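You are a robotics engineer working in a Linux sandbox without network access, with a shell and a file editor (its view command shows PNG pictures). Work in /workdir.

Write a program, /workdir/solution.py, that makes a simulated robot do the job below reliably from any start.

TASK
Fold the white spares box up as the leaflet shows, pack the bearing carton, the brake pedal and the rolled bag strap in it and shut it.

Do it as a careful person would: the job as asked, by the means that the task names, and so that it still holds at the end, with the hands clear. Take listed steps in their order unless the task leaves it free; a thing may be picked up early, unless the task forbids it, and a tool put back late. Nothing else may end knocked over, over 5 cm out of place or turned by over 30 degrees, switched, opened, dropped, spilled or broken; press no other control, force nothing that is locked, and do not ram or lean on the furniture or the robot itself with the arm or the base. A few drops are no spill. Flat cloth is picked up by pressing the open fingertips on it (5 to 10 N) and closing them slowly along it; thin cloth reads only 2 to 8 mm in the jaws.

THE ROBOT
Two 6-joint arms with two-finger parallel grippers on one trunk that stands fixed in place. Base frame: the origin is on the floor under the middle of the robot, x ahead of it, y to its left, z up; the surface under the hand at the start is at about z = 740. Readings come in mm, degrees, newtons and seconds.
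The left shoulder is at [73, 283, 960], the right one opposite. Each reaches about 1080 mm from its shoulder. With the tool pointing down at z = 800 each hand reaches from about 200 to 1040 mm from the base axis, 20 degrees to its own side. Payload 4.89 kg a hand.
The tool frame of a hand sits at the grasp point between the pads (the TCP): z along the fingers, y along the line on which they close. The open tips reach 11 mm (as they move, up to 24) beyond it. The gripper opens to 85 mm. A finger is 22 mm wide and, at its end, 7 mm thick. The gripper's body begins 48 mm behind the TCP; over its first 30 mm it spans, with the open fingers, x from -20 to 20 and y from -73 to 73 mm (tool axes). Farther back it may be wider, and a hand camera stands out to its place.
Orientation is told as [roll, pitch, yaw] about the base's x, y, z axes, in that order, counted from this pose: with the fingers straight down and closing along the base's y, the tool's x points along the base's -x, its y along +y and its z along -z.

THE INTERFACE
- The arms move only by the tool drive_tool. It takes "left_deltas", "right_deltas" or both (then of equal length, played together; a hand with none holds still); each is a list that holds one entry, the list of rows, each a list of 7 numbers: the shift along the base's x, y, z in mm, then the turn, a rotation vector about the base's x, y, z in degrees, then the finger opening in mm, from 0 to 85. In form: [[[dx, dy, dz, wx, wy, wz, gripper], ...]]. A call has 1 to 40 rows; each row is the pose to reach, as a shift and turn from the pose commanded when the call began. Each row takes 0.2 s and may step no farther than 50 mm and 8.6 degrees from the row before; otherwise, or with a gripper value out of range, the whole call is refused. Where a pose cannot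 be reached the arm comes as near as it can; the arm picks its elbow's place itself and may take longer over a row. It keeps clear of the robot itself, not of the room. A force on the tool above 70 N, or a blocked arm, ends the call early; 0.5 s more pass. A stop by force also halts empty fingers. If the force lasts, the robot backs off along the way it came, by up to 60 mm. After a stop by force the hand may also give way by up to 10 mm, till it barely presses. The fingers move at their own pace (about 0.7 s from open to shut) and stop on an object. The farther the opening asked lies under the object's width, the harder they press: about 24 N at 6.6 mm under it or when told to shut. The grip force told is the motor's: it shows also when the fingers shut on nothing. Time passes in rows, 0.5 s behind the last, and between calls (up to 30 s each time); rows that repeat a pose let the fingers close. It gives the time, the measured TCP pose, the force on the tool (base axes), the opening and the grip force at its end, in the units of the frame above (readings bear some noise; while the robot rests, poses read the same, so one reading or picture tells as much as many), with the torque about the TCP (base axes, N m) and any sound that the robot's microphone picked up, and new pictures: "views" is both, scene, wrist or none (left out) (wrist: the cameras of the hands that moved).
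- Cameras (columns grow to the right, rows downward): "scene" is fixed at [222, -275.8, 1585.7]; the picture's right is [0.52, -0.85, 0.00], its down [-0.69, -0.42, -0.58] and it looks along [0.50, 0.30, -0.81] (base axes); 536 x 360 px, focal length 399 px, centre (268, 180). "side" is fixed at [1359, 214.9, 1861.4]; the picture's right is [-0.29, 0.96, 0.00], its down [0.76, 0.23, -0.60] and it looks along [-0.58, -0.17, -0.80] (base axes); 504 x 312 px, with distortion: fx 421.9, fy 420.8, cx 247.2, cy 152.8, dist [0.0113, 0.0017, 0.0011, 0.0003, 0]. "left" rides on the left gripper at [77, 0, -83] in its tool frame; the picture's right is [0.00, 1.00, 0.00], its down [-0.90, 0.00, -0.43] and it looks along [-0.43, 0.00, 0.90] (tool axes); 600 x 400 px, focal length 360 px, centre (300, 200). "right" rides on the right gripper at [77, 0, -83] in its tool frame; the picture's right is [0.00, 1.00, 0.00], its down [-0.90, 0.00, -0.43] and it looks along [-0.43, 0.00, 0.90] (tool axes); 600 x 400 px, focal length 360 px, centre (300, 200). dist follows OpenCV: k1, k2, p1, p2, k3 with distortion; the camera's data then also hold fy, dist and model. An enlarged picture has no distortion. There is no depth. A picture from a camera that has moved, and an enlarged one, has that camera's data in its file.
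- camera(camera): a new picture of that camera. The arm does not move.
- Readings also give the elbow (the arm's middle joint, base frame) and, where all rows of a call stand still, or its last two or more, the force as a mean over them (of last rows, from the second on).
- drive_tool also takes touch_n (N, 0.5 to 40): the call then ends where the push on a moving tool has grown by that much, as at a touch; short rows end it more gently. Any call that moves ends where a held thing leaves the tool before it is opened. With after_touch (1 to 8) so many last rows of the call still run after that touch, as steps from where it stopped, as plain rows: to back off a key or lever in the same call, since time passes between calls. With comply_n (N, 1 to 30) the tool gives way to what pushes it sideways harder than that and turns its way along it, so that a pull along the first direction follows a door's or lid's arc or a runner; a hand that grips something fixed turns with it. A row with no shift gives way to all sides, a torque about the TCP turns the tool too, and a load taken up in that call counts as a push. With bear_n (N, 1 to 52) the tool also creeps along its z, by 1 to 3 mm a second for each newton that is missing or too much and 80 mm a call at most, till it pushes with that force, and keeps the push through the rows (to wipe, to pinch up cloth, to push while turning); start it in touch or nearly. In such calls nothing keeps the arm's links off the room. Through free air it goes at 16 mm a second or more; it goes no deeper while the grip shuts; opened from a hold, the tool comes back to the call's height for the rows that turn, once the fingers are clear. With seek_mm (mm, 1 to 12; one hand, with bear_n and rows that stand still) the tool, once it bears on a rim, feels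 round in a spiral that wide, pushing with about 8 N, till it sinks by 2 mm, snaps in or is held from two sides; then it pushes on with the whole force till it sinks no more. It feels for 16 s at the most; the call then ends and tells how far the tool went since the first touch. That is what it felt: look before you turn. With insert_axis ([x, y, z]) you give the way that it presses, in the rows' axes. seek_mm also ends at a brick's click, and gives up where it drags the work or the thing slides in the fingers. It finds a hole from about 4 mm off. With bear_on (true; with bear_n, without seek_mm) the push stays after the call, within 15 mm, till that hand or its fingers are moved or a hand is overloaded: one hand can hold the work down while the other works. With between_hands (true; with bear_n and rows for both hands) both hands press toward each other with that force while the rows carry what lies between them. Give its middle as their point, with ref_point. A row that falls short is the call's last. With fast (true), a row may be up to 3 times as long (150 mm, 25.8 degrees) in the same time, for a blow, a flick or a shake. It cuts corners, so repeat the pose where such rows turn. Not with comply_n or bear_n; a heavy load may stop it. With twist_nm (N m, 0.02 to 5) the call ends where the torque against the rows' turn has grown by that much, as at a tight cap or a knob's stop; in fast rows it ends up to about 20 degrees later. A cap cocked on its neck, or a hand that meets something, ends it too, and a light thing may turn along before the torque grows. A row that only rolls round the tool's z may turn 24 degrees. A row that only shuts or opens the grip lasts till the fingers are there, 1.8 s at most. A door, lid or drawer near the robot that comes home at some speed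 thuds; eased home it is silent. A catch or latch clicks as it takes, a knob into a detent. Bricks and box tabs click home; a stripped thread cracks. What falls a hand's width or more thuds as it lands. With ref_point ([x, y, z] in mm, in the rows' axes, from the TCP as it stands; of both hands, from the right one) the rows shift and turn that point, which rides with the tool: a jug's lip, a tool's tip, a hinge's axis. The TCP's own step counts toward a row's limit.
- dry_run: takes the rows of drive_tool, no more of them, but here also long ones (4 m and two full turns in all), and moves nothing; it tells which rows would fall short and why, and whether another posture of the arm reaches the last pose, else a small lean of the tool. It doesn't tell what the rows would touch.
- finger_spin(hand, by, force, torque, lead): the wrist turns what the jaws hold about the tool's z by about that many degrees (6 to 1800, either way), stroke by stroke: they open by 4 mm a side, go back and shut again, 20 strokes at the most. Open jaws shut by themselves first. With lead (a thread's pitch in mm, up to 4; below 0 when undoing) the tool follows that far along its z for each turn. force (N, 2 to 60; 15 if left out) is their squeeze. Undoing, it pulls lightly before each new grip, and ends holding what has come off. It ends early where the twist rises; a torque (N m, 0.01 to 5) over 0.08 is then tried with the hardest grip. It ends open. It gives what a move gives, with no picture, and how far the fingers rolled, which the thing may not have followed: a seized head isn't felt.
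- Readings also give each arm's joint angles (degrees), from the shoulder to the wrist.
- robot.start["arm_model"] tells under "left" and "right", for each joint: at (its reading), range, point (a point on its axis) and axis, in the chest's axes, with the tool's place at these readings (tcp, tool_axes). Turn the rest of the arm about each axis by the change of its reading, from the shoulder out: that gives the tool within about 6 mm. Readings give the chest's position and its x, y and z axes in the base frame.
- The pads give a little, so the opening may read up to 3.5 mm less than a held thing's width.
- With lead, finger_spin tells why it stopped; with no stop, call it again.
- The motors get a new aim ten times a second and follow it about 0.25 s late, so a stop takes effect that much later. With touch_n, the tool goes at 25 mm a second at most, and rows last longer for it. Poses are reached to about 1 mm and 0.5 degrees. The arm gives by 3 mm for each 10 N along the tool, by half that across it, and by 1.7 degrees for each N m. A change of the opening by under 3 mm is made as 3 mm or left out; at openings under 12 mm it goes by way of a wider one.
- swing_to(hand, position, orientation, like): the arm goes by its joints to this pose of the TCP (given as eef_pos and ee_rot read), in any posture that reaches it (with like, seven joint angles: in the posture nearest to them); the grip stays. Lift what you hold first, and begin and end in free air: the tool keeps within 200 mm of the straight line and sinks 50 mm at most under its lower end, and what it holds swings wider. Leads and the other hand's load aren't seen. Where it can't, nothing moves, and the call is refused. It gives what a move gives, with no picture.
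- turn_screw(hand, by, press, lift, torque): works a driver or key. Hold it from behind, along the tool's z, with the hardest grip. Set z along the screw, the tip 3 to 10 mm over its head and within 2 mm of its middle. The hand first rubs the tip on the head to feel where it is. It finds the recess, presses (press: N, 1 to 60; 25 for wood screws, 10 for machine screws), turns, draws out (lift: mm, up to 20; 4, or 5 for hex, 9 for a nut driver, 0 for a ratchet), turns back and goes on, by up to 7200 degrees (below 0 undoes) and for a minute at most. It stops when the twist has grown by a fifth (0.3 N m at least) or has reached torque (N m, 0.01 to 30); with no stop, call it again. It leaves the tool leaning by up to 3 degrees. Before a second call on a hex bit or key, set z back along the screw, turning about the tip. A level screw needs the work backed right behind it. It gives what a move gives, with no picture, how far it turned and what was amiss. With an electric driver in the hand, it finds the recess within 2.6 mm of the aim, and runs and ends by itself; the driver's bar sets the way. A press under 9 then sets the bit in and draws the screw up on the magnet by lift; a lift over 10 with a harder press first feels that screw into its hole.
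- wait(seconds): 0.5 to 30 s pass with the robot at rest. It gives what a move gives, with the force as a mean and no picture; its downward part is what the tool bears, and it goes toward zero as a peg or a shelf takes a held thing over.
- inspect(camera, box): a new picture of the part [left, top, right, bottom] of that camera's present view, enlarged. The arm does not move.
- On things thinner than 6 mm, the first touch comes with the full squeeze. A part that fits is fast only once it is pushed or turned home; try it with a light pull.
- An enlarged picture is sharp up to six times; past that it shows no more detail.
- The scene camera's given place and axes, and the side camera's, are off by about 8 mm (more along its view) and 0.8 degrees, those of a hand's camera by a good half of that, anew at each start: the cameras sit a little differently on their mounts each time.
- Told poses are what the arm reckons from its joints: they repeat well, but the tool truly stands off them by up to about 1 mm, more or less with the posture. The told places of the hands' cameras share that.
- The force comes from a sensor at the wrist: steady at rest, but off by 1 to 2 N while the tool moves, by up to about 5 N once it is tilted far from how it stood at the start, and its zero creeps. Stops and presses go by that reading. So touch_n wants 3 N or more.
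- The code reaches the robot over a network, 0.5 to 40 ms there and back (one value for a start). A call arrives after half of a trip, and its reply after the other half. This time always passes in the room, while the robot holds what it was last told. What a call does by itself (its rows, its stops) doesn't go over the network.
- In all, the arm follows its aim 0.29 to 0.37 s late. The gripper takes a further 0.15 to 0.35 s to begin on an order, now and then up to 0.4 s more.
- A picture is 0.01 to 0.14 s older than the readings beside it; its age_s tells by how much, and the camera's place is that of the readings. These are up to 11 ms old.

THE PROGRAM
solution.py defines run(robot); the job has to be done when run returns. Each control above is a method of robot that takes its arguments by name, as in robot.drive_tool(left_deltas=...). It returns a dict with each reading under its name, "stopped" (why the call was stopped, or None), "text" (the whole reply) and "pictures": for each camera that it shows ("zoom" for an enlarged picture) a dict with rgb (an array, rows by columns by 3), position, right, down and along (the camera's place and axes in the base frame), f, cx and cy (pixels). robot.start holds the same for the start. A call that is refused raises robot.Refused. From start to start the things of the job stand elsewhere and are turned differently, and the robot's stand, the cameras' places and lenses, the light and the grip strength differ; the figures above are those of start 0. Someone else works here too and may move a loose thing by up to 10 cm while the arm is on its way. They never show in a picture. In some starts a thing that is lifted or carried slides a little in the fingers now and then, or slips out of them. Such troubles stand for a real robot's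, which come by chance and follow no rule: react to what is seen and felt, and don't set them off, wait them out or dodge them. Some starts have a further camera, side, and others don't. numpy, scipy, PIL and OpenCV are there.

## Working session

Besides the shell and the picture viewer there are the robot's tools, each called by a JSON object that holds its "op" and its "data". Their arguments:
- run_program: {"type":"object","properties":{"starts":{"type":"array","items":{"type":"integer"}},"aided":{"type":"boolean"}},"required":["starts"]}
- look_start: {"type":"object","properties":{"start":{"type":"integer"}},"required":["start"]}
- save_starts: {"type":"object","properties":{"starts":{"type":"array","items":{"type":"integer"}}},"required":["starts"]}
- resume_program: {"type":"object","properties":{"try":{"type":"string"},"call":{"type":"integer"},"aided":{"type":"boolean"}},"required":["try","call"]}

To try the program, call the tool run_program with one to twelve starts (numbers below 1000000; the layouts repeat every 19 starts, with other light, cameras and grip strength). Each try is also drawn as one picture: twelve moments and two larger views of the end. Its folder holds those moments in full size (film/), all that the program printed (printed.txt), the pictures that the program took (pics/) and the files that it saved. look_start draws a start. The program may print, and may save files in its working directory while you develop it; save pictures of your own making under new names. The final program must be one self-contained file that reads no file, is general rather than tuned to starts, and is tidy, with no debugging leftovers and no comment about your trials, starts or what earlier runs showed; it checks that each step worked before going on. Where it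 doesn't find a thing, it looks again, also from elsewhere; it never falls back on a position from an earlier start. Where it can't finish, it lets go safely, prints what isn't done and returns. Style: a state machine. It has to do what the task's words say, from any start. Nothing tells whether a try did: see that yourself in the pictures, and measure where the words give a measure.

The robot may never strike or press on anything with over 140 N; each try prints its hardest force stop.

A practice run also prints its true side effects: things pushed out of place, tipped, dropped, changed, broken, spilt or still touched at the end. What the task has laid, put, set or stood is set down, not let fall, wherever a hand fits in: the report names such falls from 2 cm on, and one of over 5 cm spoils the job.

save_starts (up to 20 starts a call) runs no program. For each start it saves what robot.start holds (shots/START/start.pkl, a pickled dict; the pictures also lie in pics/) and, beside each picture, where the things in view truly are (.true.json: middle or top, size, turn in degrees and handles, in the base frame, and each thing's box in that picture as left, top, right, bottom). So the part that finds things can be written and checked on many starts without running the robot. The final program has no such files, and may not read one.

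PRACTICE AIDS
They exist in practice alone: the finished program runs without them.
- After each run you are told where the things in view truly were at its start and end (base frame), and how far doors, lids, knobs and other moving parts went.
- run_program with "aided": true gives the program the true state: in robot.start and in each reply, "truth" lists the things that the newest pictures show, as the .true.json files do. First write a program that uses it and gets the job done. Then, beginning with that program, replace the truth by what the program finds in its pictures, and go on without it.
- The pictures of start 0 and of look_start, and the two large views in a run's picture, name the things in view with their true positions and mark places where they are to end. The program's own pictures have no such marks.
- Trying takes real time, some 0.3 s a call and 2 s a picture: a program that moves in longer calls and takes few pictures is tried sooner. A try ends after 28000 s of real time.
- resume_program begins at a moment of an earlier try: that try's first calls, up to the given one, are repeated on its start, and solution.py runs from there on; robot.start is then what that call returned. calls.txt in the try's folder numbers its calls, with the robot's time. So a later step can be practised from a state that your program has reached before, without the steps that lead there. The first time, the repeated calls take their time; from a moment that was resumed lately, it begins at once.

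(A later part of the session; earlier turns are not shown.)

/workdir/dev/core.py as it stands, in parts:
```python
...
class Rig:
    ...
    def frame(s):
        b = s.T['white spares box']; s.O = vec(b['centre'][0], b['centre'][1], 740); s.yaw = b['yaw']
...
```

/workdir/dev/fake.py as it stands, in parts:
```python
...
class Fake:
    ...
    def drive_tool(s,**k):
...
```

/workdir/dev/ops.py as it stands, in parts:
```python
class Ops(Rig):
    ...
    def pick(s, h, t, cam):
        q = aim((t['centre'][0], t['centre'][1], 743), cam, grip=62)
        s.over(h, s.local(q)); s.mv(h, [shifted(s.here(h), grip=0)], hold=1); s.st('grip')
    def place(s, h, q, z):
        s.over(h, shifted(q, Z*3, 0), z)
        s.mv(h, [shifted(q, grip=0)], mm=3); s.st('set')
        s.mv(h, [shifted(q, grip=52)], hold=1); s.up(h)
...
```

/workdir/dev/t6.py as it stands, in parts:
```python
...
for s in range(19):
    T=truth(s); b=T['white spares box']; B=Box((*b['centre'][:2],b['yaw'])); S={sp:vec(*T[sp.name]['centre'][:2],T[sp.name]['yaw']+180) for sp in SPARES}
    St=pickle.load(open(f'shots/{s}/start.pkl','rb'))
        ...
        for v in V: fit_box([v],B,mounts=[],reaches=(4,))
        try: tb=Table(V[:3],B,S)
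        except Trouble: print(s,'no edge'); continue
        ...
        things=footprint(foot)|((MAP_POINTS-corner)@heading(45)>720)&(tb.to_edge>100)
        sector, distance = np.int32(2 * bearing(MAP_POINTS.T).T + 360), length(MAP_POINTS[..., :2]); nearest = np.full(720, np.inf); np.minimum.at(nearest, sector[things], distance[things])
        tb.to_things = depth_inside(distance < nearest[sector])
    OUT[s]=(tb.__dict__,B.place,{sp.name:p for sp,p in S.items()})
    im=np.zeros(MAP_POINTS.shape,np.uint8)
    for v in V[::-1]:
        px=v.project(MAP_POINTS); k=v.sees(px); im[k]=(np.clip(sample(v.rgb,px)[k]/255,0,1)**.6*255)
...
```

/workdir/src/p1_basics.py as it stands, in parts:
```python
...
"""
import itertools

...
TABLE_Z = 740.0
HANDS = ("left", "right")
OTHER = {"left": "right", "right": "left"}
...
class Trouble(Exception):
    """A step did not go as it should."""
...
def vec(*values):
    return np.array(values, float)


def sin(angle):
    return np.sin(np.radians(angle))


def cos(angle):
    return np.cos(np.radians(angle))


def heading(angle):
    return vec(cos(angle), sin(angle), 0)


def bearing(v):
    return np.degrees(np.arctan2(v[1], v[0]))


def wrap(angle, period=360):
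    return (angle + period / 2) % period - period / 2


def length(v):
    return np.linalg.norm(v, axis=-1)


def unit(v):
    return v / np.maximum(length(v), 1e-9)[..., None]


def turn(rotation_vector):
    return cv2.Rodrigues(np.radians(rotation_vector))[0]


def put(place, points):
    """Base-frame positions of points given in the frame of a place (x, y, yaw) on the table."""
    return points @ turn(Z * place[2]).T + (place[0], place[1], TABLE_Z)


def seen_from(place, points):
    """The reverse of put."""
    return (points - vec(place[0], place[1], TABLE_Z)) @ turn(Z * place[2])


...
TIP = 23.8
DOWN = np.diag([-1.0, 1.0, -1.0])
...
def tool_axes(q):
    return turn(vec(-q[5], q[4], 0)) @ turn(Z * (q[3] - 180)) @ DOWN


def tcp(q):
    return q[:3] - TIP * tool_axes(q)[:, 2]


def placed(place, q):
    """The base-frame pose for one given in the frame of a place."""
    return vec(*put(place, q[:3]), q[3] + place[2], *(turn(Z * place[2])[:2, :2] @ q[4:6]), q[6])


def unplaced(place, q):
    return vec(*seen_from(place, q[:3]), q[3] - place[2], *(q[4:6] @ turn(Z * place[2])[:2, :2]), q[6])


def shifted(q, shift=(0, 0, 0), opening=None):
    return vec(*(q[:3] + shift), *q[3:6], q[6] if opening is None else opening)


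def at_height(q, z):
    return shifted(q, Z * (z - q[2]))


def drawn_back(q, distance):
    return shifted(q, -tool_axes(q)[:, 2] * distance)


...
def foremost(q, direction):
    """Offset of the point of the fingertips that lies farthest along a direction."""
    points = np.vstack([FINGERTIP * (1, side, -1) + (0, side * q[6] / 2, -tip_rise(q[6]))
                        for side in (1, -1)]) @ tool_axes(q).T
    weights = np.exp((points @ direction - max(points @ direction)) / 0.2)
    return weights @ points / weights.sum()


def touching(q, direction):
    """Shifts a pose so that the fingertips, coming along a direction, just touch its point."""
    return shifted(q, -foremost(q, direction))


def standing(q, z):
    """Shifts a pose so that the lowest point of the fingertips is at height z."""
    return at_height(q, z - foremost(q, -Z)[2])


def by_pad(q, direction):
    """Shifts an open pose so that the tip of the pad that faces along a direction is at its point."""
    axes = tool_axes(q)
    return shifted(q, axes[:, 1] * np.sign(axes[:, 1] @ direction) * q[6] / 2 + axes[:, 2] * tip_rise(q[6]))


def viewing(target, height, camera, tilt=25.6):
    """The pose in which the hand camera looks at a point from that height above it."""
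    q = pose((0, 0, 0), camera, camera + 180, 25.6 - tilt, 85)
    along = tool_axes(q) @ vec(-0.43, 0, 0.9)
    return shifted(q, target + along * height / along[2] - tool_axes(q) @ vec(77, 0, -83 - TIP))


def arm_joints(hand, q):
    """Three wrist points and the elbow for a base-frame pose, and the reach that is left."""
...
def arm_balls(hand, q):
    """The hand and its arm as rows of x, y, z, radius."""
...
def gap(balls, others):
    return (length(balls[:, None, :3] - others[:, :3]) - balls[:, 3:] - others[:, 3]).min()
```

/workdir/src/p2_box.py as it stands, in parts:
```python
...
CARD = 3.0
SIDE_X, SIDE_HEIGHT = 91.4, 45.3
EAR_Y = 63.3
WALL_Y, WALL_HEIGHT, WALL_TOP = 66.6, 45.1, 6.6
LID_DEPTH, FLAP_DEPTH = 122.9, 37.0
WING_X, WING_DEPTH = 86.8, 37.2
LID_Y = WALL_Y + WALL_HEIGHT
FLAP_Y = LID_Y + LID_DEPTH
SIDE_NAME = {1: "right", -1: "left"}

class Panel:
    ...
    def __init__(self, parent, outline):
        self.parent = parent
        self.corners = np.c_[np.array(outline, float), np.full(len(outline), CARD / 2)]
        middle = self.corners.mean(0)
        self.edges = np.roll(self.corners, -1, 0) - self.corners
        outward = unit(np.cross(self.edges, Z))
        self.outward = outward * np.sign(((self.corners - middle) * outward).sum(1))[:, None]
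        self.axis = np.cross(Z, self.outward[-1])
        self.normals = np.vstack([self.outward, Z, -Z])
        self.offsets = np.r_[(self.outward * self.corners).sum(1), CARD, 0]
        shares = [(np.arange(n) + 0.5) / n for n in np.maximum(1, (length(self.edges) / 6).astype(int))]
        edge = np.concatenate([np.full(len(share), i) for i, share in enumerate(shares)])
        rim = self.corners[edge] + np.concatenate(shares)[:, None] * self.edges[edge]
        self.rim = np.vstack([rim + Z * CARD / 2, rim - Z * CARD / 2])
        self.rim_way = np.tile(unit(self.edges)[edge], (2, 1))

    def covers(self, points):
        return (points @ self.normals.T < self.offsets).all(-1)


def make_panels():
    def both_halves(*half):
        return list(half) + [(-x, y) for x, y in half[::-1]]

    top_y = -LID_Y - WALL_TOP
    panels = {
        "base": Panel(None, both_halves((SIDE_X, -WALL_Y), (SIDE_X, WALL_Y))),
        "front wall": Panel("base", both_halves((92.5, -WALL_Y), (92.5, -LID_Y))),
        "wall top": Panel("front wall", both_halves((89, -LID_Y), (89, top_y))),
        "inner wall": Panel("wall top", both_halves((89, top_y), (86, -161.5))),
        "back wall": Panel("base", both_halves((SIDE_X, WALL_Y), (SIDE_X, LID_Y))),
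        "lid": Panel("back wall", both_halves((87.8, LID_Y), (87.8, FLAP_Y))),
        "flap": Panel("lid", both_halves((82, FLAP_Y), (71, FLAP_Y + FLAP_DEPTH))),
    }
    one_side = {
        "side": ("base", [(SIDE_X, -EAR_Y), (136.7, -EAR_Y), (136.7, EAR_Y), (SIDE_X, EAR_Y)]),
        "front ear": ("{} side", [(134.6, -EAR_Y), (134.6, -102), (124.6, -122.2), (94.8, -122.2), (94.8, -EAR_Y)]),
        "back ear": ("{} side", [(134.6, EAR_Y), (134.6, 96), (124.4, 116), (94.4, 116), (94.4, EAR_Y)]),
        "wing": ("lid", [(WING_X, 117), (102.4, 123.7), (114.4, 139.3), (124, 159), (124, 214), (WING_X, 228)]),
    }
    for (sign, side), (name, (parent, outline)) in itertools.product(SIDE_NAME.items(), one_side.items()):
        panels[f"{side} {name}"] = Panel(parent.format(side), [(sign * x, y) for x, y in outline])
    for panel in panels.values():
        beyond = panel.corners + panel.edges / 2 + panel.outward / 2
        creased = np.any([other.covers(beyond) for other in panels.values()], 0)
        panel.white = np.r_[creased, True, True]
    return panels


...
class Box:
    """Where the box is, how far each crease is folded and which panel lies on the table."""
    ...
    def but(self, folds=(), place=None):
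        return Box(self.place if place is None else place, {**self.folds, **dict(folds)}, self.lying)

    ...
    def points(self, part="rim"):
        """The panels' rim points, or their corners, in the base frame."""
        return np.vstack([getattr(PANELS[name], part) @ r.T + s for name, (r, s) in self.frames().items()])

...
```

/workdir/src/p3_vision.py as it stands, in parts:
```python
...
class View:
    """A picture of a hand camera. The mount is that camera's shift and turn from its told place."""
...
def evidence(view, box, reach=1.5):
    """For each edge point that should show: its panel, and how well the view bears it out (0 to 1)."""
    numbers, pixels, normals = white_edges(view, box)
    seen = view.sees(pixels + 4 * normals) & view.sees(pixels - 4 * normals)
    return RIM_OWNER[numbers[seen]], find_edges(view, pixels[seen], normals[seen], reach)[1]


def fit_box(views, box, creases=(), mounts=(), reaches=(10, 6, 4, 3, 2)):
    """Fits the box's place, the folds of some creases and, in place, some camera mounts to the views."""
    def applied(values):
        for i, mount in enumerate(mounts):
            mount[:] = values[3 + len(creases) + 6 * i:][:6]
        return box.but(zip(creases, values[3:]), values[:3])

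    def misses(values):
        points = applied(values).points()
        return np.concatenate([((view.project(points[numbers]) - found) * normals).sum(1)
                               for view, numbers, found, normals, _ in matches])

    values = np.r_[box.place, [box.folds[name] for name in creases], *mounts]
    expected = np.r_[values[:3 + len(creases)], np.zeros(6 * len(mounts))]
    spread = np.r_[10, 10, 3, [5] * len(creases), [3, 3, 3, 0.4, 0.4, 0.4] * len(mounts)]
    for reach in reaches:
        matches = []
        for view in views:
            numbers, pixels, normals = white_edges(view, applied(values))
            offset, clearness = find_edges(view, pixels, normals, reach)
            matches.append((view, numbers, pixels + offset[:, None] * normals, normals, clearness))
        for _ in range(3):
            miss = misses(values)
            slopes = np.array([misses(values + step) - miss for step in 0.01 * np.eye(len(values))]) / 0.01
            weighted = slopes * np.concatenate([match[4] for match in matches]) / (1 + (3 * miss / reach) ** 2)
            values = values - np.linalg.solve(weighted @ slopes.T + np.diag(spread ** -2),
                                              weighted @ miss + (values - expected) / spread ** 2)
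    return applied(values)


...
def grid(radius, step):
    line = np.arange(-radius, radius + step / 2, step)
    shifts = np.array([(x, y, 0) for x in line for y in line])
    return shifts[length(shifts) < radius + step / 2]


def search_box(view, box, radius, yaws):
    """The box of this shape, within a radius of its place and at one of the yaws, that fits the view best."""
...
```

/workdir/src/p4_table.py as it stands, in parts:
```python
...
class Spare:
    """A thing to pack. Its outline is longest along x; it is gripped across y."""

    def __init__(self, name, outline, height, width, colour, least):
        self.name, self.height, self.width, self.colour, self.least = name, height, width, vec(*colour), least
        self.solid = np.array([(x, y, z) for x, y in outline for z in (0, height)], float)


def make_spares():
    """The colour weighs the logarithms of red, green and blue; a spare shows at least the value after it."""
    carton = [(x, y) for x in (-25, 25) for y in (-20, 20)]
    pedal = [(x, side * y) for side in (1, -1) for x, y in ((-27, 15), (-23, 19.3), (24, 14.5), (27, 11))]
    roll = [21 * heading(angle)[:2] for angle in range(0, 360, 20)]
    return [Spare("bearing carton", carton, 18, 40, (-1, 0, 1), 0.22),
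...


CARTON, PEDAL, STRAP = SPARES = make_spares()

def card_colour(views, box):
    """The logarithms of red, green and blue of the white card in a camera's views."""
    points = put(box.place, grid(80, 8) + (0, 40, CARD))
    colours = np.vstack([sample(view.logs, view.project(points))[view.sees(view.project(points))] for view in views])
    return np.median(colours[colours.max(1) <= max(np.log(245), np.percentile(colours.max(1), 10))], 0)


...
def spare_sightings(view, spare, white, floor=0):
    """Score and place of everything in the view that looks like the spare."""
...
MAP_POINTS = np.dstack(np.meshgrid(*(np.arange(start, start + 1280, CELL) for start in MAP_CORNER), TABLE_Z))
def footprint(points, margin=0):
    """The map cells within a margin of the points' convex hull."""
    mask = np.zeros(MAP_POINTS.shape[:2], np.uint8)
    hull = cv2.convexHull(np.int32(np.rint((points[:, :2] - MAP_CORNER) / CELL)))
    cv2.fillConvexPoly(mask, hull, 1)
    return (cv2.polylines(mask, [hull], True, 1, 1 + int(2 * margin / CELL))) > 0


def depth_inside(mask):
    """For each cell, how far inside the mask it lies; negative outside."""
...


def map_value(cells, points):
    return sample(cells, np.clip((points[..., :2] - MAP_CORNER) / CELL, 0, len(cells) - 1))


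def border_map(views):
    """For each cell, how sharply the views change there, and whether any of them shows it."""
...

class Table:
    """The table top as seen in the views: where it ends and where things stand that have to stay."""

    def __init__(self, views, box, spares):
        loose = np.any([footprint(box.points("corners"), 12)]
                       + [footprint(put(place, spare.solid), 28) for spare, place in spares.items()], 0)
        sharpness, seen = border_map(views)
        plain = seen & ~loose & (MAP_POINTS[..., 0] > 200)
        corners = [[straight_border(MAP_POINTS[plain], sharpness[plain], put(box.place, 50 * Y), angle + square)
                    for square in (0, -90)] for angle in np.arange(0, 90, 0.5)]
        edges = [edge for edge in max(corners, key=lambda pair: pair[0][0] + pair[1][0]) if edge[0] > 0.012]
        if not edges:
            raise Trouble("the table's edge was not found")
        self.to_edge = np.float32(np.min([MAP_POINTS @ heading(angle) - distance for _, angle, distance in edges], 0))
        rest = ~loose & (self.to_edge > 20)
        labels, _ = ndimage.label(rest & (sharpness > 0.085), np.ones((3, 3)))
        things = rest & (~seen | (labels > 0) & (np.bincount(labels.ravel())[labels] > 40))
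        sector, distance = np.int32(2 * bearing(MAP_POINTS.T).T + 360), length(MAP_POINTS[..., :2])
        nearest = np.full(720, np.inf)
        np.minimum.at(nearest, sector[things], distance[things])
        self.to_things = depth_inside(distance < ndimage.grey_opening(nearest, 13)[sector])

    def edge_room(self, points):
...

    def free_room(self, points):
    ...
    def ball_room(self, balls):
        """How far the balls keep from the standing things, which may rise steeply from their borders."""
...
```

View /workdir/tmp/m.png

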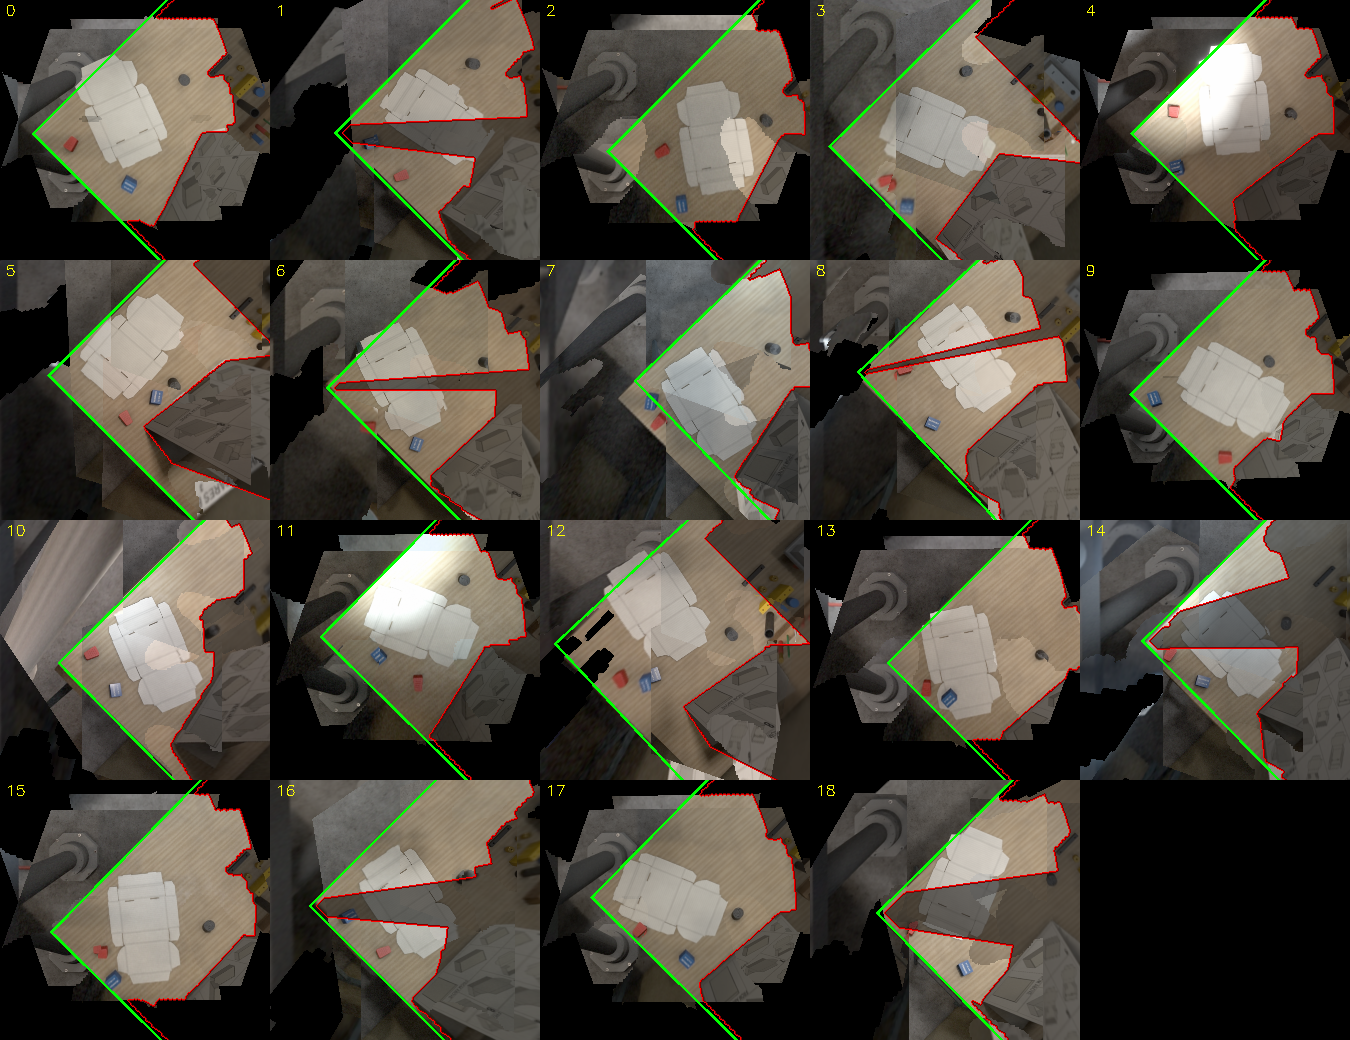

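```bash
cd /workdir; python3 - <<'E'
s=open('src/p4_table.py').read()
s=s.replace('''        sector, distance = np.int32(2 * bearing(MAP_POINTS.T).T + 360), length(MAP_POINTS[..., :2])
        nearest = np.full(720, np.inf)
        np.minimum.at(nearest, sector[things], distance[things])
        self.to_things = depth_inside(distance < ndimage.grey_opening(nearest, 13)[sector])
''','''        self.to_things = depth_inside(in_front_of(things, middle))
''').replace('put(box.place, 50 * Y), angle + square)','middle, angle + square)').replace('''        sharpness, seen = border_map(views)
''','''        middle = put(box.place, BLANK_MIDDLE)
        sharpness, seen = border_map(views)
''').replace('''class Table:''','''def in_front_of(things, middle):
    """The cells that can be reached in a straight line from the middle without meeting one of the things."""
    sector, distance = np.int32(bearing((MAP_POINTS - middle).T).T + 180) % 360, length(MAP_POINTS - middle)
    nearest = np.full(360, 2000.0)
    np.minimum.at(nearest, sector[things], distance[things])
    return distance < ndimage.grey_opening(nearest, 15, mode="wrap")[sector]


class Table:''')
s=s.replace('''    """A thing to pack. Its outline is longest along x; it is gripped across y."""

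    def __init__(self, name, outline, height, width, colour, least):
        self.name, self.height, self.width, self.colour, self.least = name, height, width, vec(*colour), least
''','''    """A thing to pack. It is gripped across its y, and its slot is its place in the box's frame."""

    def __init__(self, name, outline, height, width, slot, colour, least):
        self.name, self.height, self.width, self.slot = name, height, width, vec(*slot)
        self.colour, self.least = vec(*colour), least
''').replace('for x in (-25, 25) for y in (-20, 20)','for x in (-20, 20) for y in (-25, 25)')
s=s.replace('''    return [Spare("bearing carton", carton, 18, 40, (-1, 0, 1), 0.22),
            Spare("brake pedal", pedal, 16, 36, (1, -1, 0), 0.5),
            Spare("rolled bag strap", roll, 19, 42, (-1.7, 0, 0.7), 0.55)]''','''    return [Spare("brake pedal", pedal, 16, 36, (1, 4, 90), (1, -1, 0), 0.5),
            Spare("bearing carton", carton, 18, 50, (51, 4, 0), (-1, 0, 1), 0.22),
            Spare("rolled bag strap", roll, 19, 42, (-50, 4, 0), (-1.7, 0, 0.7), 0.55)]''').replace('CARTON, PEDAL, STRAP = SPARES','PEDAL, CARTON, STRAP = SPARES')
open('src/p4_table.py','w').write(s)
s=open('src/p2_box.py').read()
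s=s.replace('SIDE_NAME = {','BLANK_MIDDLE = 50 * Y\nSIDE_NAME = {')
s=s.replace('''        self.rim_way = np.tile(unit(self.edges)[edge], (2, 1))
''','''        self.rim_way = np.tile(unit(self.edges)[edge], (2, 1))
        self.face = np.vstack([middle + share * (rim[::2] - middle) for share in (1, 0.7, 0.35)])
''').replace("The panels' rim points, or their corners, in the base frame.","The points of the panels' rims, corners or faces in the base frame.")
open('src/p2_box.py','w').write(s)
s=open('src/p3_vision.py').read()
s=s.replace('''def fit_box(''','''def support(view, box):
    """The share of the box's edges that the view bears out; few edges count for less."""
    clearness = evidence(view, box)[1]
    return clearness.sum() / max(len(clearness), 50)


def best_fold(view, box, crease, angles):
    """The box with that crease at the angle which the view bears out best."""
    return max((box.but({crease: angle}) for angle in angles),
               key=lambda trial: (evidence(view, trial, 2)[1] - 0.5).sum())


def fit_box(''')
open('src/p3_vision.py','w').write(s)
s=open('dev/t6.py').read()
s=s.replace("T[sp.name]['yaw']+180)","T[sp.name]['yaw']+(90 if sp is CARTON else 180))")
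s=s.replace("        try: tb=Table(V[:3],B,S)","        bm=border_map\n        def border_map(v):\n            a,b=bm(v); return a,b|(MAP_POINTS[...,0]<650)\n        ifo=in_front_of\n        def in_front_of(t,m): return ifo(t&(MAP_POINTS[...,0]>650),m)\n        try: tb=Table(V[:3],B,S); border_map=bm; in_front_of=ifo")
a=s.index("        sector, distance"); b=s.index("    OUT[s]")
s=s[:a]+"        tb.to_things = depth_inside(in_front_of(things,put(B.place,BLANK_MIDDLE)))\n    if s==7: tb.to_edge=np.float32(np.minimum((MAP_POINTS-vec(395,-35,0))@heading(45),(MAP_POINTS-vec(395,-35,0))@heading(-45)))\n"+s[b:]
open('dev/t6.py','w').write(s)
E
python3 dev/t6.py 2>&1 | tail -3
cat > src/p5_arms.py <<'E'

# ---------------------------------------------------------------- the arms

REST = {"left": pose((470, 350, 1000), 180), "right": pose((450, -350, 1000), 180)}
CAMERA_RANGE = {"left": (15, 315), "right": (45, 345)}


class Slipped(Trouble):
    """What a hand carried has left it."""


def camera_bearing(hand, angle):
    """The same bearing, within the turn that this hand's wrist can make."""
    middle = np.mean(CAMERA_RANGE[hand])
    return middle + wrap(angle - middle)


def wrist_allows(hand, q):
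    return CAMERA_RANGE[hand][0] <= q[3] <= CAMERA_RANGE[hand][1]


def in_rows(paths, step, swing):
    """Cuts the hands' paths, which are of equal length, into rows of at most that step and swing."""
    corners = np.array(list(paths.values()))
    rows = []
    for start, end in zip(corners.swapaxes(0, 1), corners.swapaxes(0, 1)[1:]):
        count = max(1, length(end - start)[0] * 0, *length(end[:, :3] - start[:, :3]) / step, *length(end[:, 3:6] - start[:, 3:6]) / swing)
        rows += [dict(zip(paths, row)) for row in np.linspace(start, end, int(np.ceil(count - 1e-6)) + 1)[1:]]
    return rows


class Arms:
    """Moves the hands along lists of base-frame poses, and remembers where each is told to be."""

    def __init__(self, robot):
        self.robot, self.reading = robot, robot.start
        self.aims = {hand: self.pose(hand) for hand in HANDS}

    def pose(self, hand):
        axes = Rotation.from_euler("xyz", self.reading[f"{hand}_ee_rot"], degrees=True).as_matrix() @ DOWN
        lean = unit(-axes[:2, 2]) * np.degrees(np.arctan2(length(axes[:2, 2]), -axes[2, 2]))
        camera = camera_bearing(hand, bearing(turn(vec(lean[1], -lean[0], 0)) @ axes[:, 0]))
        return vec(*(self.reading[f"{hand}_eef_pos"] + TIP * axes[:, 2]), camera, *lean, np.clip(self.opening(hand), 0, 85))

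    def opening(self, hand):
        return self.reading[f"{hand}_opening"]

    def force(self, hand):
        return vec(*self.reading[f"{hand}_ft_force"])

    def balls(self):
        return np.vstack([arm_balls(hand, self.pose(hand)) for hand in HANDS])

    def wait(self, seconds):
        self.reading = self.robot.wait(seconds=seconds)

    def picture(self, hand):
        self.wait(0.5)
        return self.robot.camera(camera=hand)["pictures"][hand]

    def check(self, rows):
        standing_at = {hand: self.pose(hand) for hand in HANDS}
        for row in rows:
            if min(arm_joints(hand, q)[4] for hand, q in row.items()) < 3:
                raise Trouble("a pose is out of reach")
            if gap(*(arm_balls(hand, q) for hand, q in {**standing_at, **row}.items())) < 0:
                raise Trouble("the arms would meet")

    def go(self, paths, step=30, swing=7, settle=0, touch=None, carrying=False):
        """Drives the hands along their paths. With touch, it ends at that force and says whether it did."""
        rows = in_rows({hand: [self.aims[hand], *path] for hand, path in paths.items()}, step, swing)
        rows += rows[-1:] * settle
        self.check(rows)
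        while rows:
            call, rows, told = rows[:40], rows[40:], dict(self.aims)
            deltas = {f"{hand}_deltas": [[self.delta(told[hand], row[hand]) for row in call]] for hand in call[0]}
            self.reading = self.robot.drive_tool(**deltas, **({"touch_n": touch} if touch else {}))
            stopped = self.reading["stopped"]
            if not stopped:
                self.aims.update(call[-1])
                continue
            number = re.search(r"row (\d+)", stopped)
            left_over = call[min(int(number[1]) if number else len(call), len(call)) - 1:]
            self.aims = {hand: shifted(self.pose(hand), opening=q[6]) for hand, q in {**told, **left_over[0]}.items()}
            if "left the tool" not in stopped:
                if touch:
                    return True
                raise Trouble(stopped)
            if carrying:
                raise Slipped("it slipped from the fingers")
            rest = {hand: [self.aims[hand]] + [row.get(hand, told[hand]) for row in left_over + rows] for hand in HANDS}
            rows = in_rows(rest, 45, 8.3)
        return False

    @staticmethod
    def delta(start, end):
        rotation = Rotation.from_matrix(tool_axes(end) @ tool_axes(start).T).as_rotvec(degrees=True)
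        return [float(value) for value in (*(tcp(end) - tcp(start)), *rotation, end[6])]

E
sed -i 's/max(1, length(end - start)\[0\] \* 0, /max(1, /' src/p5_arms.py; sed -i 's/^import itertools$/import itertools\nimport re/' src/p1_basics.py
cat > src/p6_paths.py <<'E'

# ---------------------------------------------------------------- paths, in the box's frame

HOVER = 135
HOLD_LEAN = 28


class Hinge:
    """A crease that lies on the table: a point under it, and the bearing and depth of the panel beyond."""

    def __init__(self, name, point, outward, depth):
        self.name, self.point, self.outward, self.depth = name, vec(*point, 0), outward, depth
        self.out = heading(outward)

    def at_edge(self, camera, radius, angle=0, lean=0):
        """The back of a pad against the panel's edge, which is that far out and raised by that angle."""
        edge = self.out * (6 + radius * cos(angle) + CARD / 2 * sin(angle))
        rise = CARD / 2 * (1 - cos(angle)) + radius * sin(angle) - 6 * sin(lean)
        return pose(self.point + edge + Z * rise, camera, self.outward, lean)

    def behind(self, camera, radius, angle):
        """The fingertips against the outer face of the panel at that angle."""
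        face = self.out * sin(angle) - Z * cos(angle)
        point = self.point + radius * (self.out * cos(angle) + Z * sin(angle)) + (face + Z) * CARD / 2
        q = pose(point, camera, self.outward, 30 * np.clip((170 - angle) / 70, 0, 1))
        return touching(q, -face if angle > 86 else -self.out)

    def under(self, camera, radius):
        """The leaning fingertips just above the table, that far from the crease."""
        return standing(touching(pose(self.point + self.out * radius, camera, self.outward, 30), -self.out), 2)


SIDES = {sign: Hinge(f"{side} side", (sign * SIDE_X, 0), 90 - 90 * sign, SIDE_HEIGHT) for sign, side in SIDE_NAME.items()}
WINGS = {sign: Hinge(f"{side} wing", (sign * WING_X, 186), 90 - 90 * sign, WING_DEPTH) for sign, side in SIDE_NAME.items()}
TOP_OF_FRONT = Hinge("wall top", (0, -LID_Y), -90, 50.3)
FLAP = Hinge("flap", (0, FLAP_Y), 90, FLAP_DEPTH)
FRONT_CREASE, BACK_CREASE = vec(0, -WALL_Y, CARD / 2), vec(0, WALL_Y, CARD / 2)
LID_CREASE = BACK_CREASE + WALL_HEIGHT * Z


def holding(x, y, toward, lean=HOLD_LEAN, z=CARD):
    """Shut fingers set on the card, leaning out of the other hand's way."""
    return standing(pose((x, y, 0), toward, toward, lean), z)


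def behind_ear(sign, end, camera, angle, z=10):
    """The fingers behind the ear at that end of a standing side."""
    flat, folded = Y * end, -X * sign
    around = 38 * (flat * cos(angle) + folded * sin(angle)) + 14.5 * (flat * sin(angle) - folded * cos(angle))
    return pose(vec(sign * SIDE_X, end * EAR_Y, z) + around, camera)


def spoke(angle):
    """The direction of a panel that is raised by that angle from pointing along y."""
    return vec(0, cos(angle), sin(angle))


def scooping(angle, radius, lean):
    """The lower of the open fingers under the front wall."""
    return by_pad(pose(FRONT_CREASE + radius * spoke(180 - angle), 360, -90, lean, 36), Y)


def pushing(angle, radius):
    """The upper of the open fingers behind the inner wall."""
    return by_pad(pose(FRONT_CREASE + radius * spoke(180 - angle), 360, -90, 50, 40), -Y)


def astride(near, far, least_lean=-90):
    """Open fingers with one pad on each of two points, to either side of a fold."""
    lean = max(least_lean, bearing((far - near)[1:]))
    return pose(near, 360, -90, lean, length(far - near))


def rolling(top, inner, radius, height):
    """One pad backs the front wall at a height while the other turns the wall top and the inner wall."""
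    way = 90 - top - inner
    far = FRONT_CREASE + WALL_HEIGHT * Z + WALL_TOP * spoke(90 - top) + radius * spoke(way) + CARD / 2 * spoke(way + 90)
    return by_pad(astride(vec(0, -WALL_Y - CARD / 2, height), far), Y)


def tucking(ajar, flap):
    """One pad on the lid, which stands ajar by that angle, and one on its flap."""
    lid = 180 - ajar
    corner = LID_CREASE + LID_DEPTH * spoke(lid)
    near = corner + 22 * spoke(lid + flap) + CARD / 2 * spoke(lid + flap - 90)
    return by_pad(astride(near, corner - 28 * spoke(lid) + CARD / 2 * spoke(lid - 90), 12), Y)


def on_lid(ajar):
    return by_pad(pose(LID_CREASE + 95 * spoke(180 - ajar) + CARD / 2 * Z, 360, -90, 25, 54), -Y)


def behind_lid(wall, lid, radius=105):
    """Shut fingers on the outside of the lid; both angles count from lying flat behind the box."""
    point = BACK_CREASE + WALL_HEIGHT * spoke(wall) + radius * spoke(lid) + CARD / 2 * spoke(lid - 90)
    return touching(pose(point, 90, 90, HOLD_LEAN), spoke(max(lid, 62) + 90))


def behind_box(y, z):
    return touching(pose((0, y, z), 90, 90, 20), -Y)


def on_tray(tilt, opening):
    """The grip on the left side, with the tray tipped about the back crease."""
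    point = BACK_CREASE + turn(-X * tilt) @ (vec(-SIDE_X, 5, 22) - BACK_CREASE)
    return pose(point, 90, 90, tilt - 45, opening)


def on_side(sign, camera, opening):
    return pose((sign * SIDE_X, 0, 14), camera, opening=opening)


# ---------------------------------------------------------------- plans

BEST_SITE = vec(570, 0, -55)
WORK_AREA = np.array([(side * x, y, 0) for side in (1, -1) for x, y in ((40, -230), (137, -122), (137, 215), (70, 285))], float)


def margin(table, hand, poses):
    """By how much the hand reaches these base-frame poses and keeps off the standing things."""
    if not all(wrist_allows(hand, q) for q in poses):
        return -np.inf
    return min(min(arm_joints(hand, q)[4] - 8, table.ball_room(arm_balls(hand, q))) for q in poses)


def local_camera(hand, place, angle):
    """A camera bearing in a place's frame, changed by whole turns to suit the wrist."""
    return camera_bearing(hand, angle + place[2]) - place[2]


def choose_site(table):
    """A place for the folding: near the best one for the arms, well on the table and clear of other things."""
    def cost(place):
        return (length(place[:2] - BEST_SITE[:2]) + 3 * max(0, 150 - table.edge_room(put(place, np.zeros(3))))
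                + 3 * max(0, 30 - table.free_room(put(place, WORK_AREA)).min()))

    return min((BEST_SITE + shift for shift in grid(90, 10)), key=cost)


def plan_first_side(table, place, sign):
    """Margin, working hand, its camera bearing and the other hand's hold for folding a side where the blank lies."""
    hinge, plans = SIDES[sign], []
    for worker, camera in itertools.product(HANDS, (90, 270)):
        holder, camera = OTHER[worker], local_camera(worker, place, camera)
        start = hinge.at_edge(camera, hinge.depth + 7)
        work = [placed(place, q) for q in (at_height(start, HOVER), start, hinge.under(camera, hinge.depth + 6),
                                           *(hinge.behind(camera, 35, angle) for angle in (60, 100, 135, 165)))]
        own = margin(table, worker, work)
        if own < 0:
            continue
        balls = np.vstack([arm_balls(worker, q) for q in (*np.linspace(REST[worker], work[0], 6), *work[1:])])
        for toward, y, lean in itertools.product(range(0, 360, 15), (0, -35, 35), (HOLD_LEAN, 20)):
            hold = holding(-40 * sign, y, local_camera(holder, place, toward), lean)
            poses = [placed(place, q) for q in (hold, at_height(hold, HOVER))]
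            room = min(own, margin(table, holder, poses), 25)
            if room > 0:
                plans.append((min(room, gap(arm_balls(holder, poses[0]), balls) - 3) - abs(y) / 20, worker, camera, hold))
    return max(plans, key=lambda plan: plan[0], default=(-np.inf,))


def plan_slide(table, place, site, sign):
    """Margin, hand, camera bearing and the places on the way for sliding the blank to the site by a standing side."""
    share = np.linspace(0, 1, 21)[:, None]
    start, end = (vec(*put(p, BLANK_MIDDLE)[:2], p[2]) for p in (place, site))
    end[2] = start[2] + wrap(end[2] - start[2])
    outline, plans = Box((0, 0, 0)).points("corners") - Z * TABLE_Z, []
    for detour in grid(60, 30):
        middles = start + share * (end - start) + 4 * share * (1 - share) * detour
        places = [vec(*put(middle, -BLANK_MIDDLE)[:2], middle[2]) for middle in middles]
        room = np.array([min(table.free_room(put(p, outline)).min(), table.edge_room(put(p, BLANK_MIDDLE)) - 50) for p in places])
        room = (room - np.minimum(0, room[0] - 12) * (1 - share[:, 0]) ** 3).min()
        for hand, camera in itertools.product(HANDS, (90, 270)):
            camera = local_camera(hand, place, camera)
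            grips = [placed(p, on_side(sign, camera, 44)) for p in places[::4]]
            reach = margin(table, hand, grips + [shifted(grips[0], Z * HOVER)])
            plans.append((min(room, reach, 25) - length(detour) / 20, hand, camera, places))
    return max(plans, key=lambda plan: plan[0])


def gripping(spare, place, floor, camera, lean):
    """The open hand round a spare; it leans toward its camera to reach farther."""
    q = pose(put(place, Z * (floor + spare.height / 2)), camera, camera, lean, spare.width + 22)
    advance = q[2] + foremost(shifted(q, opening=0), -Z)[2] - TABLE_Z - floor - 3
    return drawn_back(q, -advance / cos(lean))


def clear_height(hand, q, points, load=0):
    """The lowest height of the fingertips at which the hand, and a load of that radius, clear the points."""
    balls = np.vstack([arm_balls(hand, q)[:17], (*q[:3] + Z * (load - 3), load)])
    apart = length(balls[:, None, :2] - points[:, :2])
    reach = balls[:, 3:] + 3
    lift = np.sqrt(np.maximum(0, reach ** 2 - apart ** 2))
    lift[-1] = load
    return q[2] + np.where(apart < reach, points[:, 2] + lift - balls[:, 2:3], -np.inf).max()


def carry_path(hand, start, end, obstacles):
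    """A straight way from one grip to another, no higher than the obstacles ask for."""
    count = int(max(length(end[:2] - start[:2]) / 20, abs(end[3] - start[3]) / 8)) + 2
    poses = np.linspace(start, end, count)
    heights = [max(TABLE_Z + 20, clear_height(hand, q, obstacles, 36) + 8) for q in poses]
    return [at_height(q, z) for q, z in zip(poses, ndimage.maximum_filter1d(heights, 3))]


def plan_carry(table, spare, place, floor, goal, goal_floor, obstacles, leans, turned):
    """Hand and grips at both ends for taking a spare to a goal, at the goal's yaw if turned; None if there are none."""
    plans = []
    for lean in leans:
        for hand, twist in itertools.product(HANDS, range(0, 360, 30 if spare is STRAP else 180)):
            start = gripping(spare, place, floor, camera_bearing(hand, place[2] + twist), lean)
            if margin(table, hand, [start, shifted(start, Z * 90)]) < 0 or clear_height(hand, start, obstacles) > start[2]:
                continue
            for camera in (goal[2], goal[2] + 180) if turned else (start[3], 180, 135, 225):
                end = gripping(spare, goal, goal_floor, camera_bearing(hand, camera), lean)
                room = margin(table, hand, [end, shifted(end, Z * 90), (start + end) / 2])
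                if room > 0 and (turned or clear_height(hand, end, obstacles) <= end[2]):
                    plans.append((min(room, 30) - abs(end[3] - start[3]) / 10 - abs(start[3] - 180) / 20, hand, start, end))
        if plans:
            return max(plans, key=lambda plan: plan[0])[1:]
    return None

E
```

```text
(no output)
```

View /workdir/tmp/m.png

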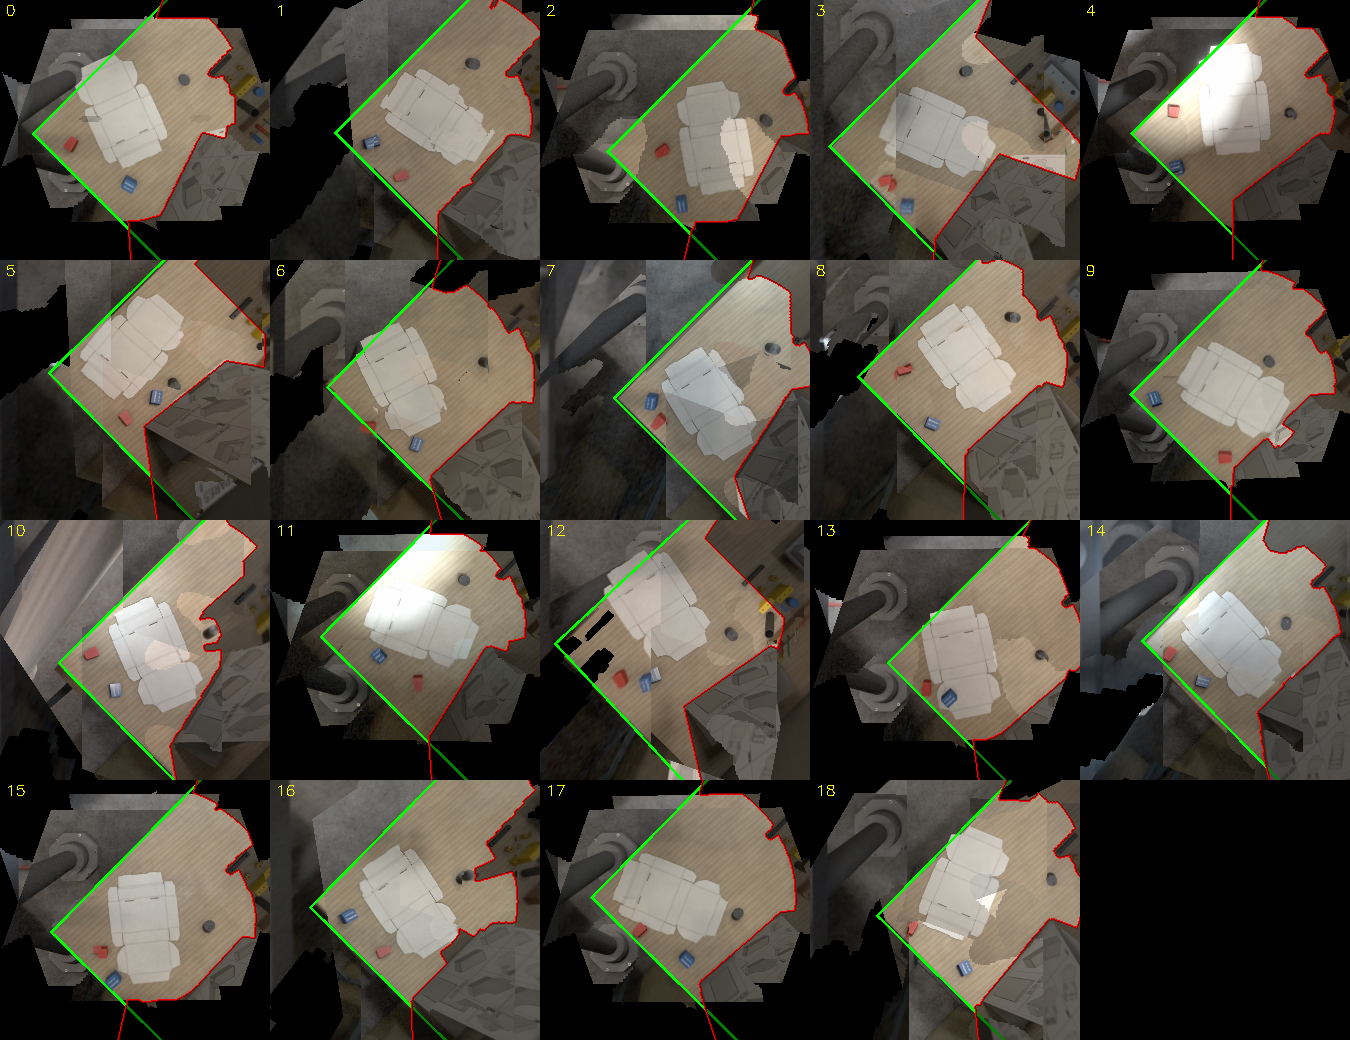

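```bash
cd /workdir; python3 - <<'E'
s=open('src/p4_table.py').read()
s=s.replace('''        self.to_things = depth_inside(in_front_of(things, middle))
''','''        self.to_things = 40 + depth_inside(depth_inside(in_front_of(things, middle)) > 40)
''')
s=s.replace('"""A thing to pack. It is gripped across its y, and its slot is its place in the box\'s frame."""','"""A thing to pack, with its widths across y and x and the place that it gets in the box\'s frame."""')
s=s.replace('height, width, slot, colour','height, widths, slot, colour').replace('self.height, self.width, self.slot = name, height, width,','self.height, self.widths, self.slot = name, height, widths,')
s=s.replace('16, 36, (1, 4, 90)','16, (36, 54), (1, 4, 90)').replace('18, 50, (51','18, (50, 40), (51').replace('19, 42, (-50','19, (42, 42), (-50')
open('src/p4_table.py','w').write(s)
s=open('src/p6_paths.py').read()
s=s.replace("    end[2] = start[2] + wrap(end[2] - start[2])\n","")
a=s.index('def gripping'); b=s.index('def clear_height')
s=s[:a]+'''def gripping(spare, place, floor, camera, lean, opening):
    """The open hand round a spare; it leans toward its camera to reach farther."""
    q = pose(put(place, Z * (floor + spare.height / 2)), camera, camera, lean)
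    advance = (q[2] + foremost(q, -Z)[2] - TABLE_Z - floor - 3) / cos(lean)
    return shifted(drawn_back(q, -advance), opening=opening)


'''+s[b:]
a=s.index('def plan_carry')
s=s[:a]+'''def grips(table, hand, spare, place, floor, obstacles, lean, twists, play):
    """Twist against the spare, width and pose of each grip for which the hand has room."""
    for twist in twists:
        width = spare.widths[twist % 180 == 90]
        q = gripping(spare, place, floor, camera_bearing(hand, place[2] + twist), lean, width + play)
        if margin(table, hand, [q, shifted(q, Z * 90)]) > 0 and clear_height(hand, q, obstacles) <= q[2]:
            yield twist, width, q


def plan_carry(table, spare, place, floor, goals, goal_floor, obstacles, leans):
    """Hand, width and the grips at both ends for taking a spare to the first goal that can be reached, or None."""
    twists = range(0, 360, 30 if spare is STRAP else 90)
    picks = [(lean, hand, play, *grip) for lean, hand, play in itertools.product(leans, HANDS, (22, 10))
             for grip in grips(table, hand, spare, place, floor, obstacles, lean, twists, play)]
    for goal in goals if picks else ():
        plans = []
        for lean, hand in sorted({pick[:2] for pick in picks}):
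            puts = list(grips(table, hand, spare, goal, goal_floor, obstacles, lean, range(0, 360, 90), 12))
            for (_, _, play, twist, width, start), (end_twist, end_width, end) in itertools.product(
                    [pick for pick in picks if pick[:2] == (lean, hand)], puts):
                effort = (20 * lean - 10 * play + abs(end[3] - start[3]) + abs(start[3] - 180) / 2
                          + 100 * (end_twist % 180 > 0 and goal_floor > 0) + 100 * (twist % 180 > 0 and spare is PEDAL))
                if width == end_width and margin(table, hand, [shifted((start + end) / 2, Z * 30)]) > 0:
                    plans.append((effort, hand, width, start, end))
        if plans:
            return min(plans, key=lambda plan: plan[0])[1:]
    return None


def handy(site, points):
    """Whether spares at these points have a low way into the box, past its raised lid."""
    local = seen_from(site, points)
    near = [length(points[..., :2] - (60, 420 * side)) < 850 for side in (1, -1)]
    return (local[..., 1] < 0.4 * np.abs(local[..., 0])) & (near[0] | near[1])

'''
open('src/p6_paths.py','w').write(s)
E
cat > src/p7_worker.py <<'E'

# ---------------------------------------------------------------- seeing and handling

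OVERVIEWS = [{"left": viewing(vec(x, y + 70, TABLE_Z), 520, 90), "right": viewing(vec(x, y - 70, TABLE_Z), 520, 270)}
             for x, y in ((680, 50), (560, 0), (740, 100))]
FOUND = 0.55


class Worker:
    """What the robot knows of the scene, and the small acts that the steps are made of."""

    def __init__(self, robot):
        self.arms = Arms(robot)
        self.mounts = {hand: np.zeros(6) for hand in HANDS}
        self.levels = dict.fromkeys(HANDS, 0.0)
        self.whites, self.spares = {}, {}
        self.box = self.table = self.site = self.loaded = None

    # ---- moving

    def here(self, hand):
        """The pose that a hand is told to have, in the box's frame."""
        return shifted(unplaced(self.box.place, self.arms.aims[hand]), -Z * self.levels[hand])

    def force(self, hand):
        return self.arms.force(hand) @ turn(Z * self.box.place[2])

    def move(self, hand, path, *pace, **options):
        """Drives a hand along poses in the box's frame."""
        path = [placed(self.box.place, shifted(q, Z * self.levels[hand])) for q in path]
        return self.arms.go({hand: path}, *pace, **options)

    def rise(self, hand, height=80):
        q = self.here(hand)
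        if q[2] < height:
            self.move(hand, [at_height(q, height)])

    def travel(self, hand, goal):
        """Takes a hand over the box and past the standing things to a base-frame pose."""
        safe = max(TABLE_Z + 48, self.box.points("corners")[:, 2].max()) + 30
        start, end = (at_height(q, max(q[2], safe)) for q in (self.arms.aims[hand], goal))
        middle = (start + end) / 2
        ways = [[start, shifted(middle, shift), end] for shift in ((0, 0, 0), (-80, 0, 40), (-160, 0, 100))]
        way = max(ways, key=lambda poses: min(1, margin(self.table, hand, [
            q for a, b in zip(poses, poses[1:]) for q in np.linspace(a, b, 6)[1:-1]])))
        self.arms.go({hand: way + [goal]}, 44, 8)

    def rest(self, *hands):
        for hand in sorted(hands, key=lambda hand: -self.arms.aims[hand][2]):
            if not np.allclose(self.arms.aims[hand], REST[hand]):
                self.travel(hand, REST[hand])

    def let_go(self):
        """Sets down what is held, opens the fingers and lifts both hands."""
        for hand in HANDS:
            self.arms.aims[hand][:6] = self.arms.pose(hand)[:6]
        for hand in sorted(HANDS, key=lambda hand: -self.arms.aims[hand][2]):
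            if self.loaded == hand:
                self.arms.go({hand: [at_height(self.arms.aims[hand], TABLE_Z)]}, 4, touch=4)
            q, opening = self.arms.aims[hand], self.arms.opening(hand)
            if q[6] < opening - 1.5:
                q = shifted(q, opening=max(36, opening + 12))
                self.arms.go({hand: [q]}, settle=2)
            if q[2] < TABLE_Z + 200:
                self.arms.go({hand: [drawn_back(q, 30), shifted(drawn_back(q, 30), Z * 50)]}, 15)
        self.loaded = None

    # ---- seeing

    def look(self, hand):
        return View(self.arms.picture(hand), hand, self.mounts[hand], self.arms.balls())

    def overview(self, number):
        self.arms.go({hand: [q] for hand, q in OVERVIEWS[number].items()}, 44, 8)
        return [self.look(hand) for hand in HANDS]

    def locate(self, hand, creases=()):
        """Looks from where the hand is, and corrects the box's place and the folds of the creases named.

        The creases map to the range of angles in which each is looked for.
        """
        view, creases = self.look(hand), dict(creases)
        bent = [name for name, angle in self.box.folds.items() if abs(angle) > 5]
        box = fit_box([view], self.box, bent)
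        for crease, (low, high) in creases.items():
            box = best_fold(view, box, crease, np.arange(low, high + 1, 3))
        if creases:
            box = fit_box([view], box, list({*bent, *creases}), reaches=(4, 3, 2))
        if support(view, box) < FOUND:
            raise Trouble("the box is not as expected")
        self.box = self.box.but({crease: box.folds[crease] for crease in creases}, box.place)

    def approach(self, hand, q, creases=(), height=HOVER):
        """Brings a hand above a pose in the box's frame, and looks before it goes down."""
        self.travel(hand, placed(self.box.place, at_height(q, height)))
        self.locate(hand, creases)

    def find_box(self):
        """Looks for the box again from high up, round its last place."""
        for number in range(len(OVERVIEWS)):
            fits = []
            for view in self.overview(number):
                box = search_box(view, self.box, 140, self.box.place[2] + np.arange(-48, 49, 4))
                box = fit_box([view], box)
                fits.append((evidence(view, box)[1].sum(), support(view, box), *box.place))
            if max(fits)[1] > FOUND:
                self.box = self.box.but(place=max(fits)[2:])
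                return
        raise Trouble("the box was not found")

    def floor(self, place):
        """The height of what a spare at that place stands on."""
        point = seen_from(self.box.place, put(place, Z))
        return CARD * any(panel.covers(point) for name, panel in PANELS.items() if abs(self.box.folds[name]) < 10)

    def sight(self, spare, views, radius=np.inf):
        """Takes the spare's place from the views, within a radius of its last one; says whether it showed."""
        last = self.spares.get(spare, vec(650, 0, 0))
        sightings = [(score, *place) for view in views
                     for score, place in spare_sightings(view, spare, self.whites[view.hand], self.floor(last))
                     if score > 0.48 and length(place[:2] - last[:2]) < min(radius, 600)]
        if sightings:
            _, x, y, yaw = max(sightings)
            self.spares[spare] = vec(x, y, last[2] + (0 if spare is STRAP else wrap(yaw - last[2], 180)))
        return bool(sightings)

    def find_spares(self, spares):
        """Looks for spares from high up and, if need be, from elsewhere."""
        for number in range(len(OVERVIEWS)):
            if spares:
                views = self.overview(number)
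                spares = [spare for spare in spares if not self.sight(spare, views)]
        if spares:
            raise Trouble(f"the {spares[0].name} was not found")

    # ---- folding

    def hold(self, hand, q, press=18):
        """Presses the card down, without a sideways pull that would make it creep."""
        self.approach(hand, q, height=max(HOVER - 25, q[2] + 60))
        self.move(hand, [shifted(q, Z * 60)])
        free = self.force(hand)
        if not self.move(hand, [shifted(q, -Z * 10)], 5, touch=5) or abs(self.here(hand)[2] - q[2]) > 5:
            raise Trouble("the card is not under the hand that should hold it")
        self.move(hand, [shifted(q, Z * (self.here(hand)[2] - q[2] - press) - vec(*q[4:6], 0) / 10)], 4, settle=1)
        self.move(hand, [shifted(self.here(hand), (self.force(hand) - free) * (1, 1, 0) / 2.6)], settle=1)

    def lift_edge(self, hand, hinge, camera, top=85, lean=0):
        """Raises a flat panel by its edge: the fingertip pushes toward the crease and follows the arc."""
        start = hinge.at_edge(camera, hinge.depth + 7)
        self.move(hand, [at_height(start, 40), at_height(start, 6)], settle=1)
        free = self.force(hand)
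        self.move(hand, [at_height(start, -2)], 3, settle=1)
        borne = (self.force(hand) - free)[2]
        if borne > 15:
            raise Trouble(f"something lies beside the {hinge.name}")
        if borne > 1.5:
            self.levels[hand] += borne / 3.3 - 2
        radius = hinge.depth - 5
        for _ in range(5):
            self.move(hand, [at_height(hinge.at_edge(camera, radius), -1)], 3)
            push = (self.force(hand) - free) @ hinge.out
            if push > 12:
                break
            radius -= min(3, (14.5 - push) / 2.3)
        else:
            raise Trouble(f"the edge of the {hinge.name} was not felt")
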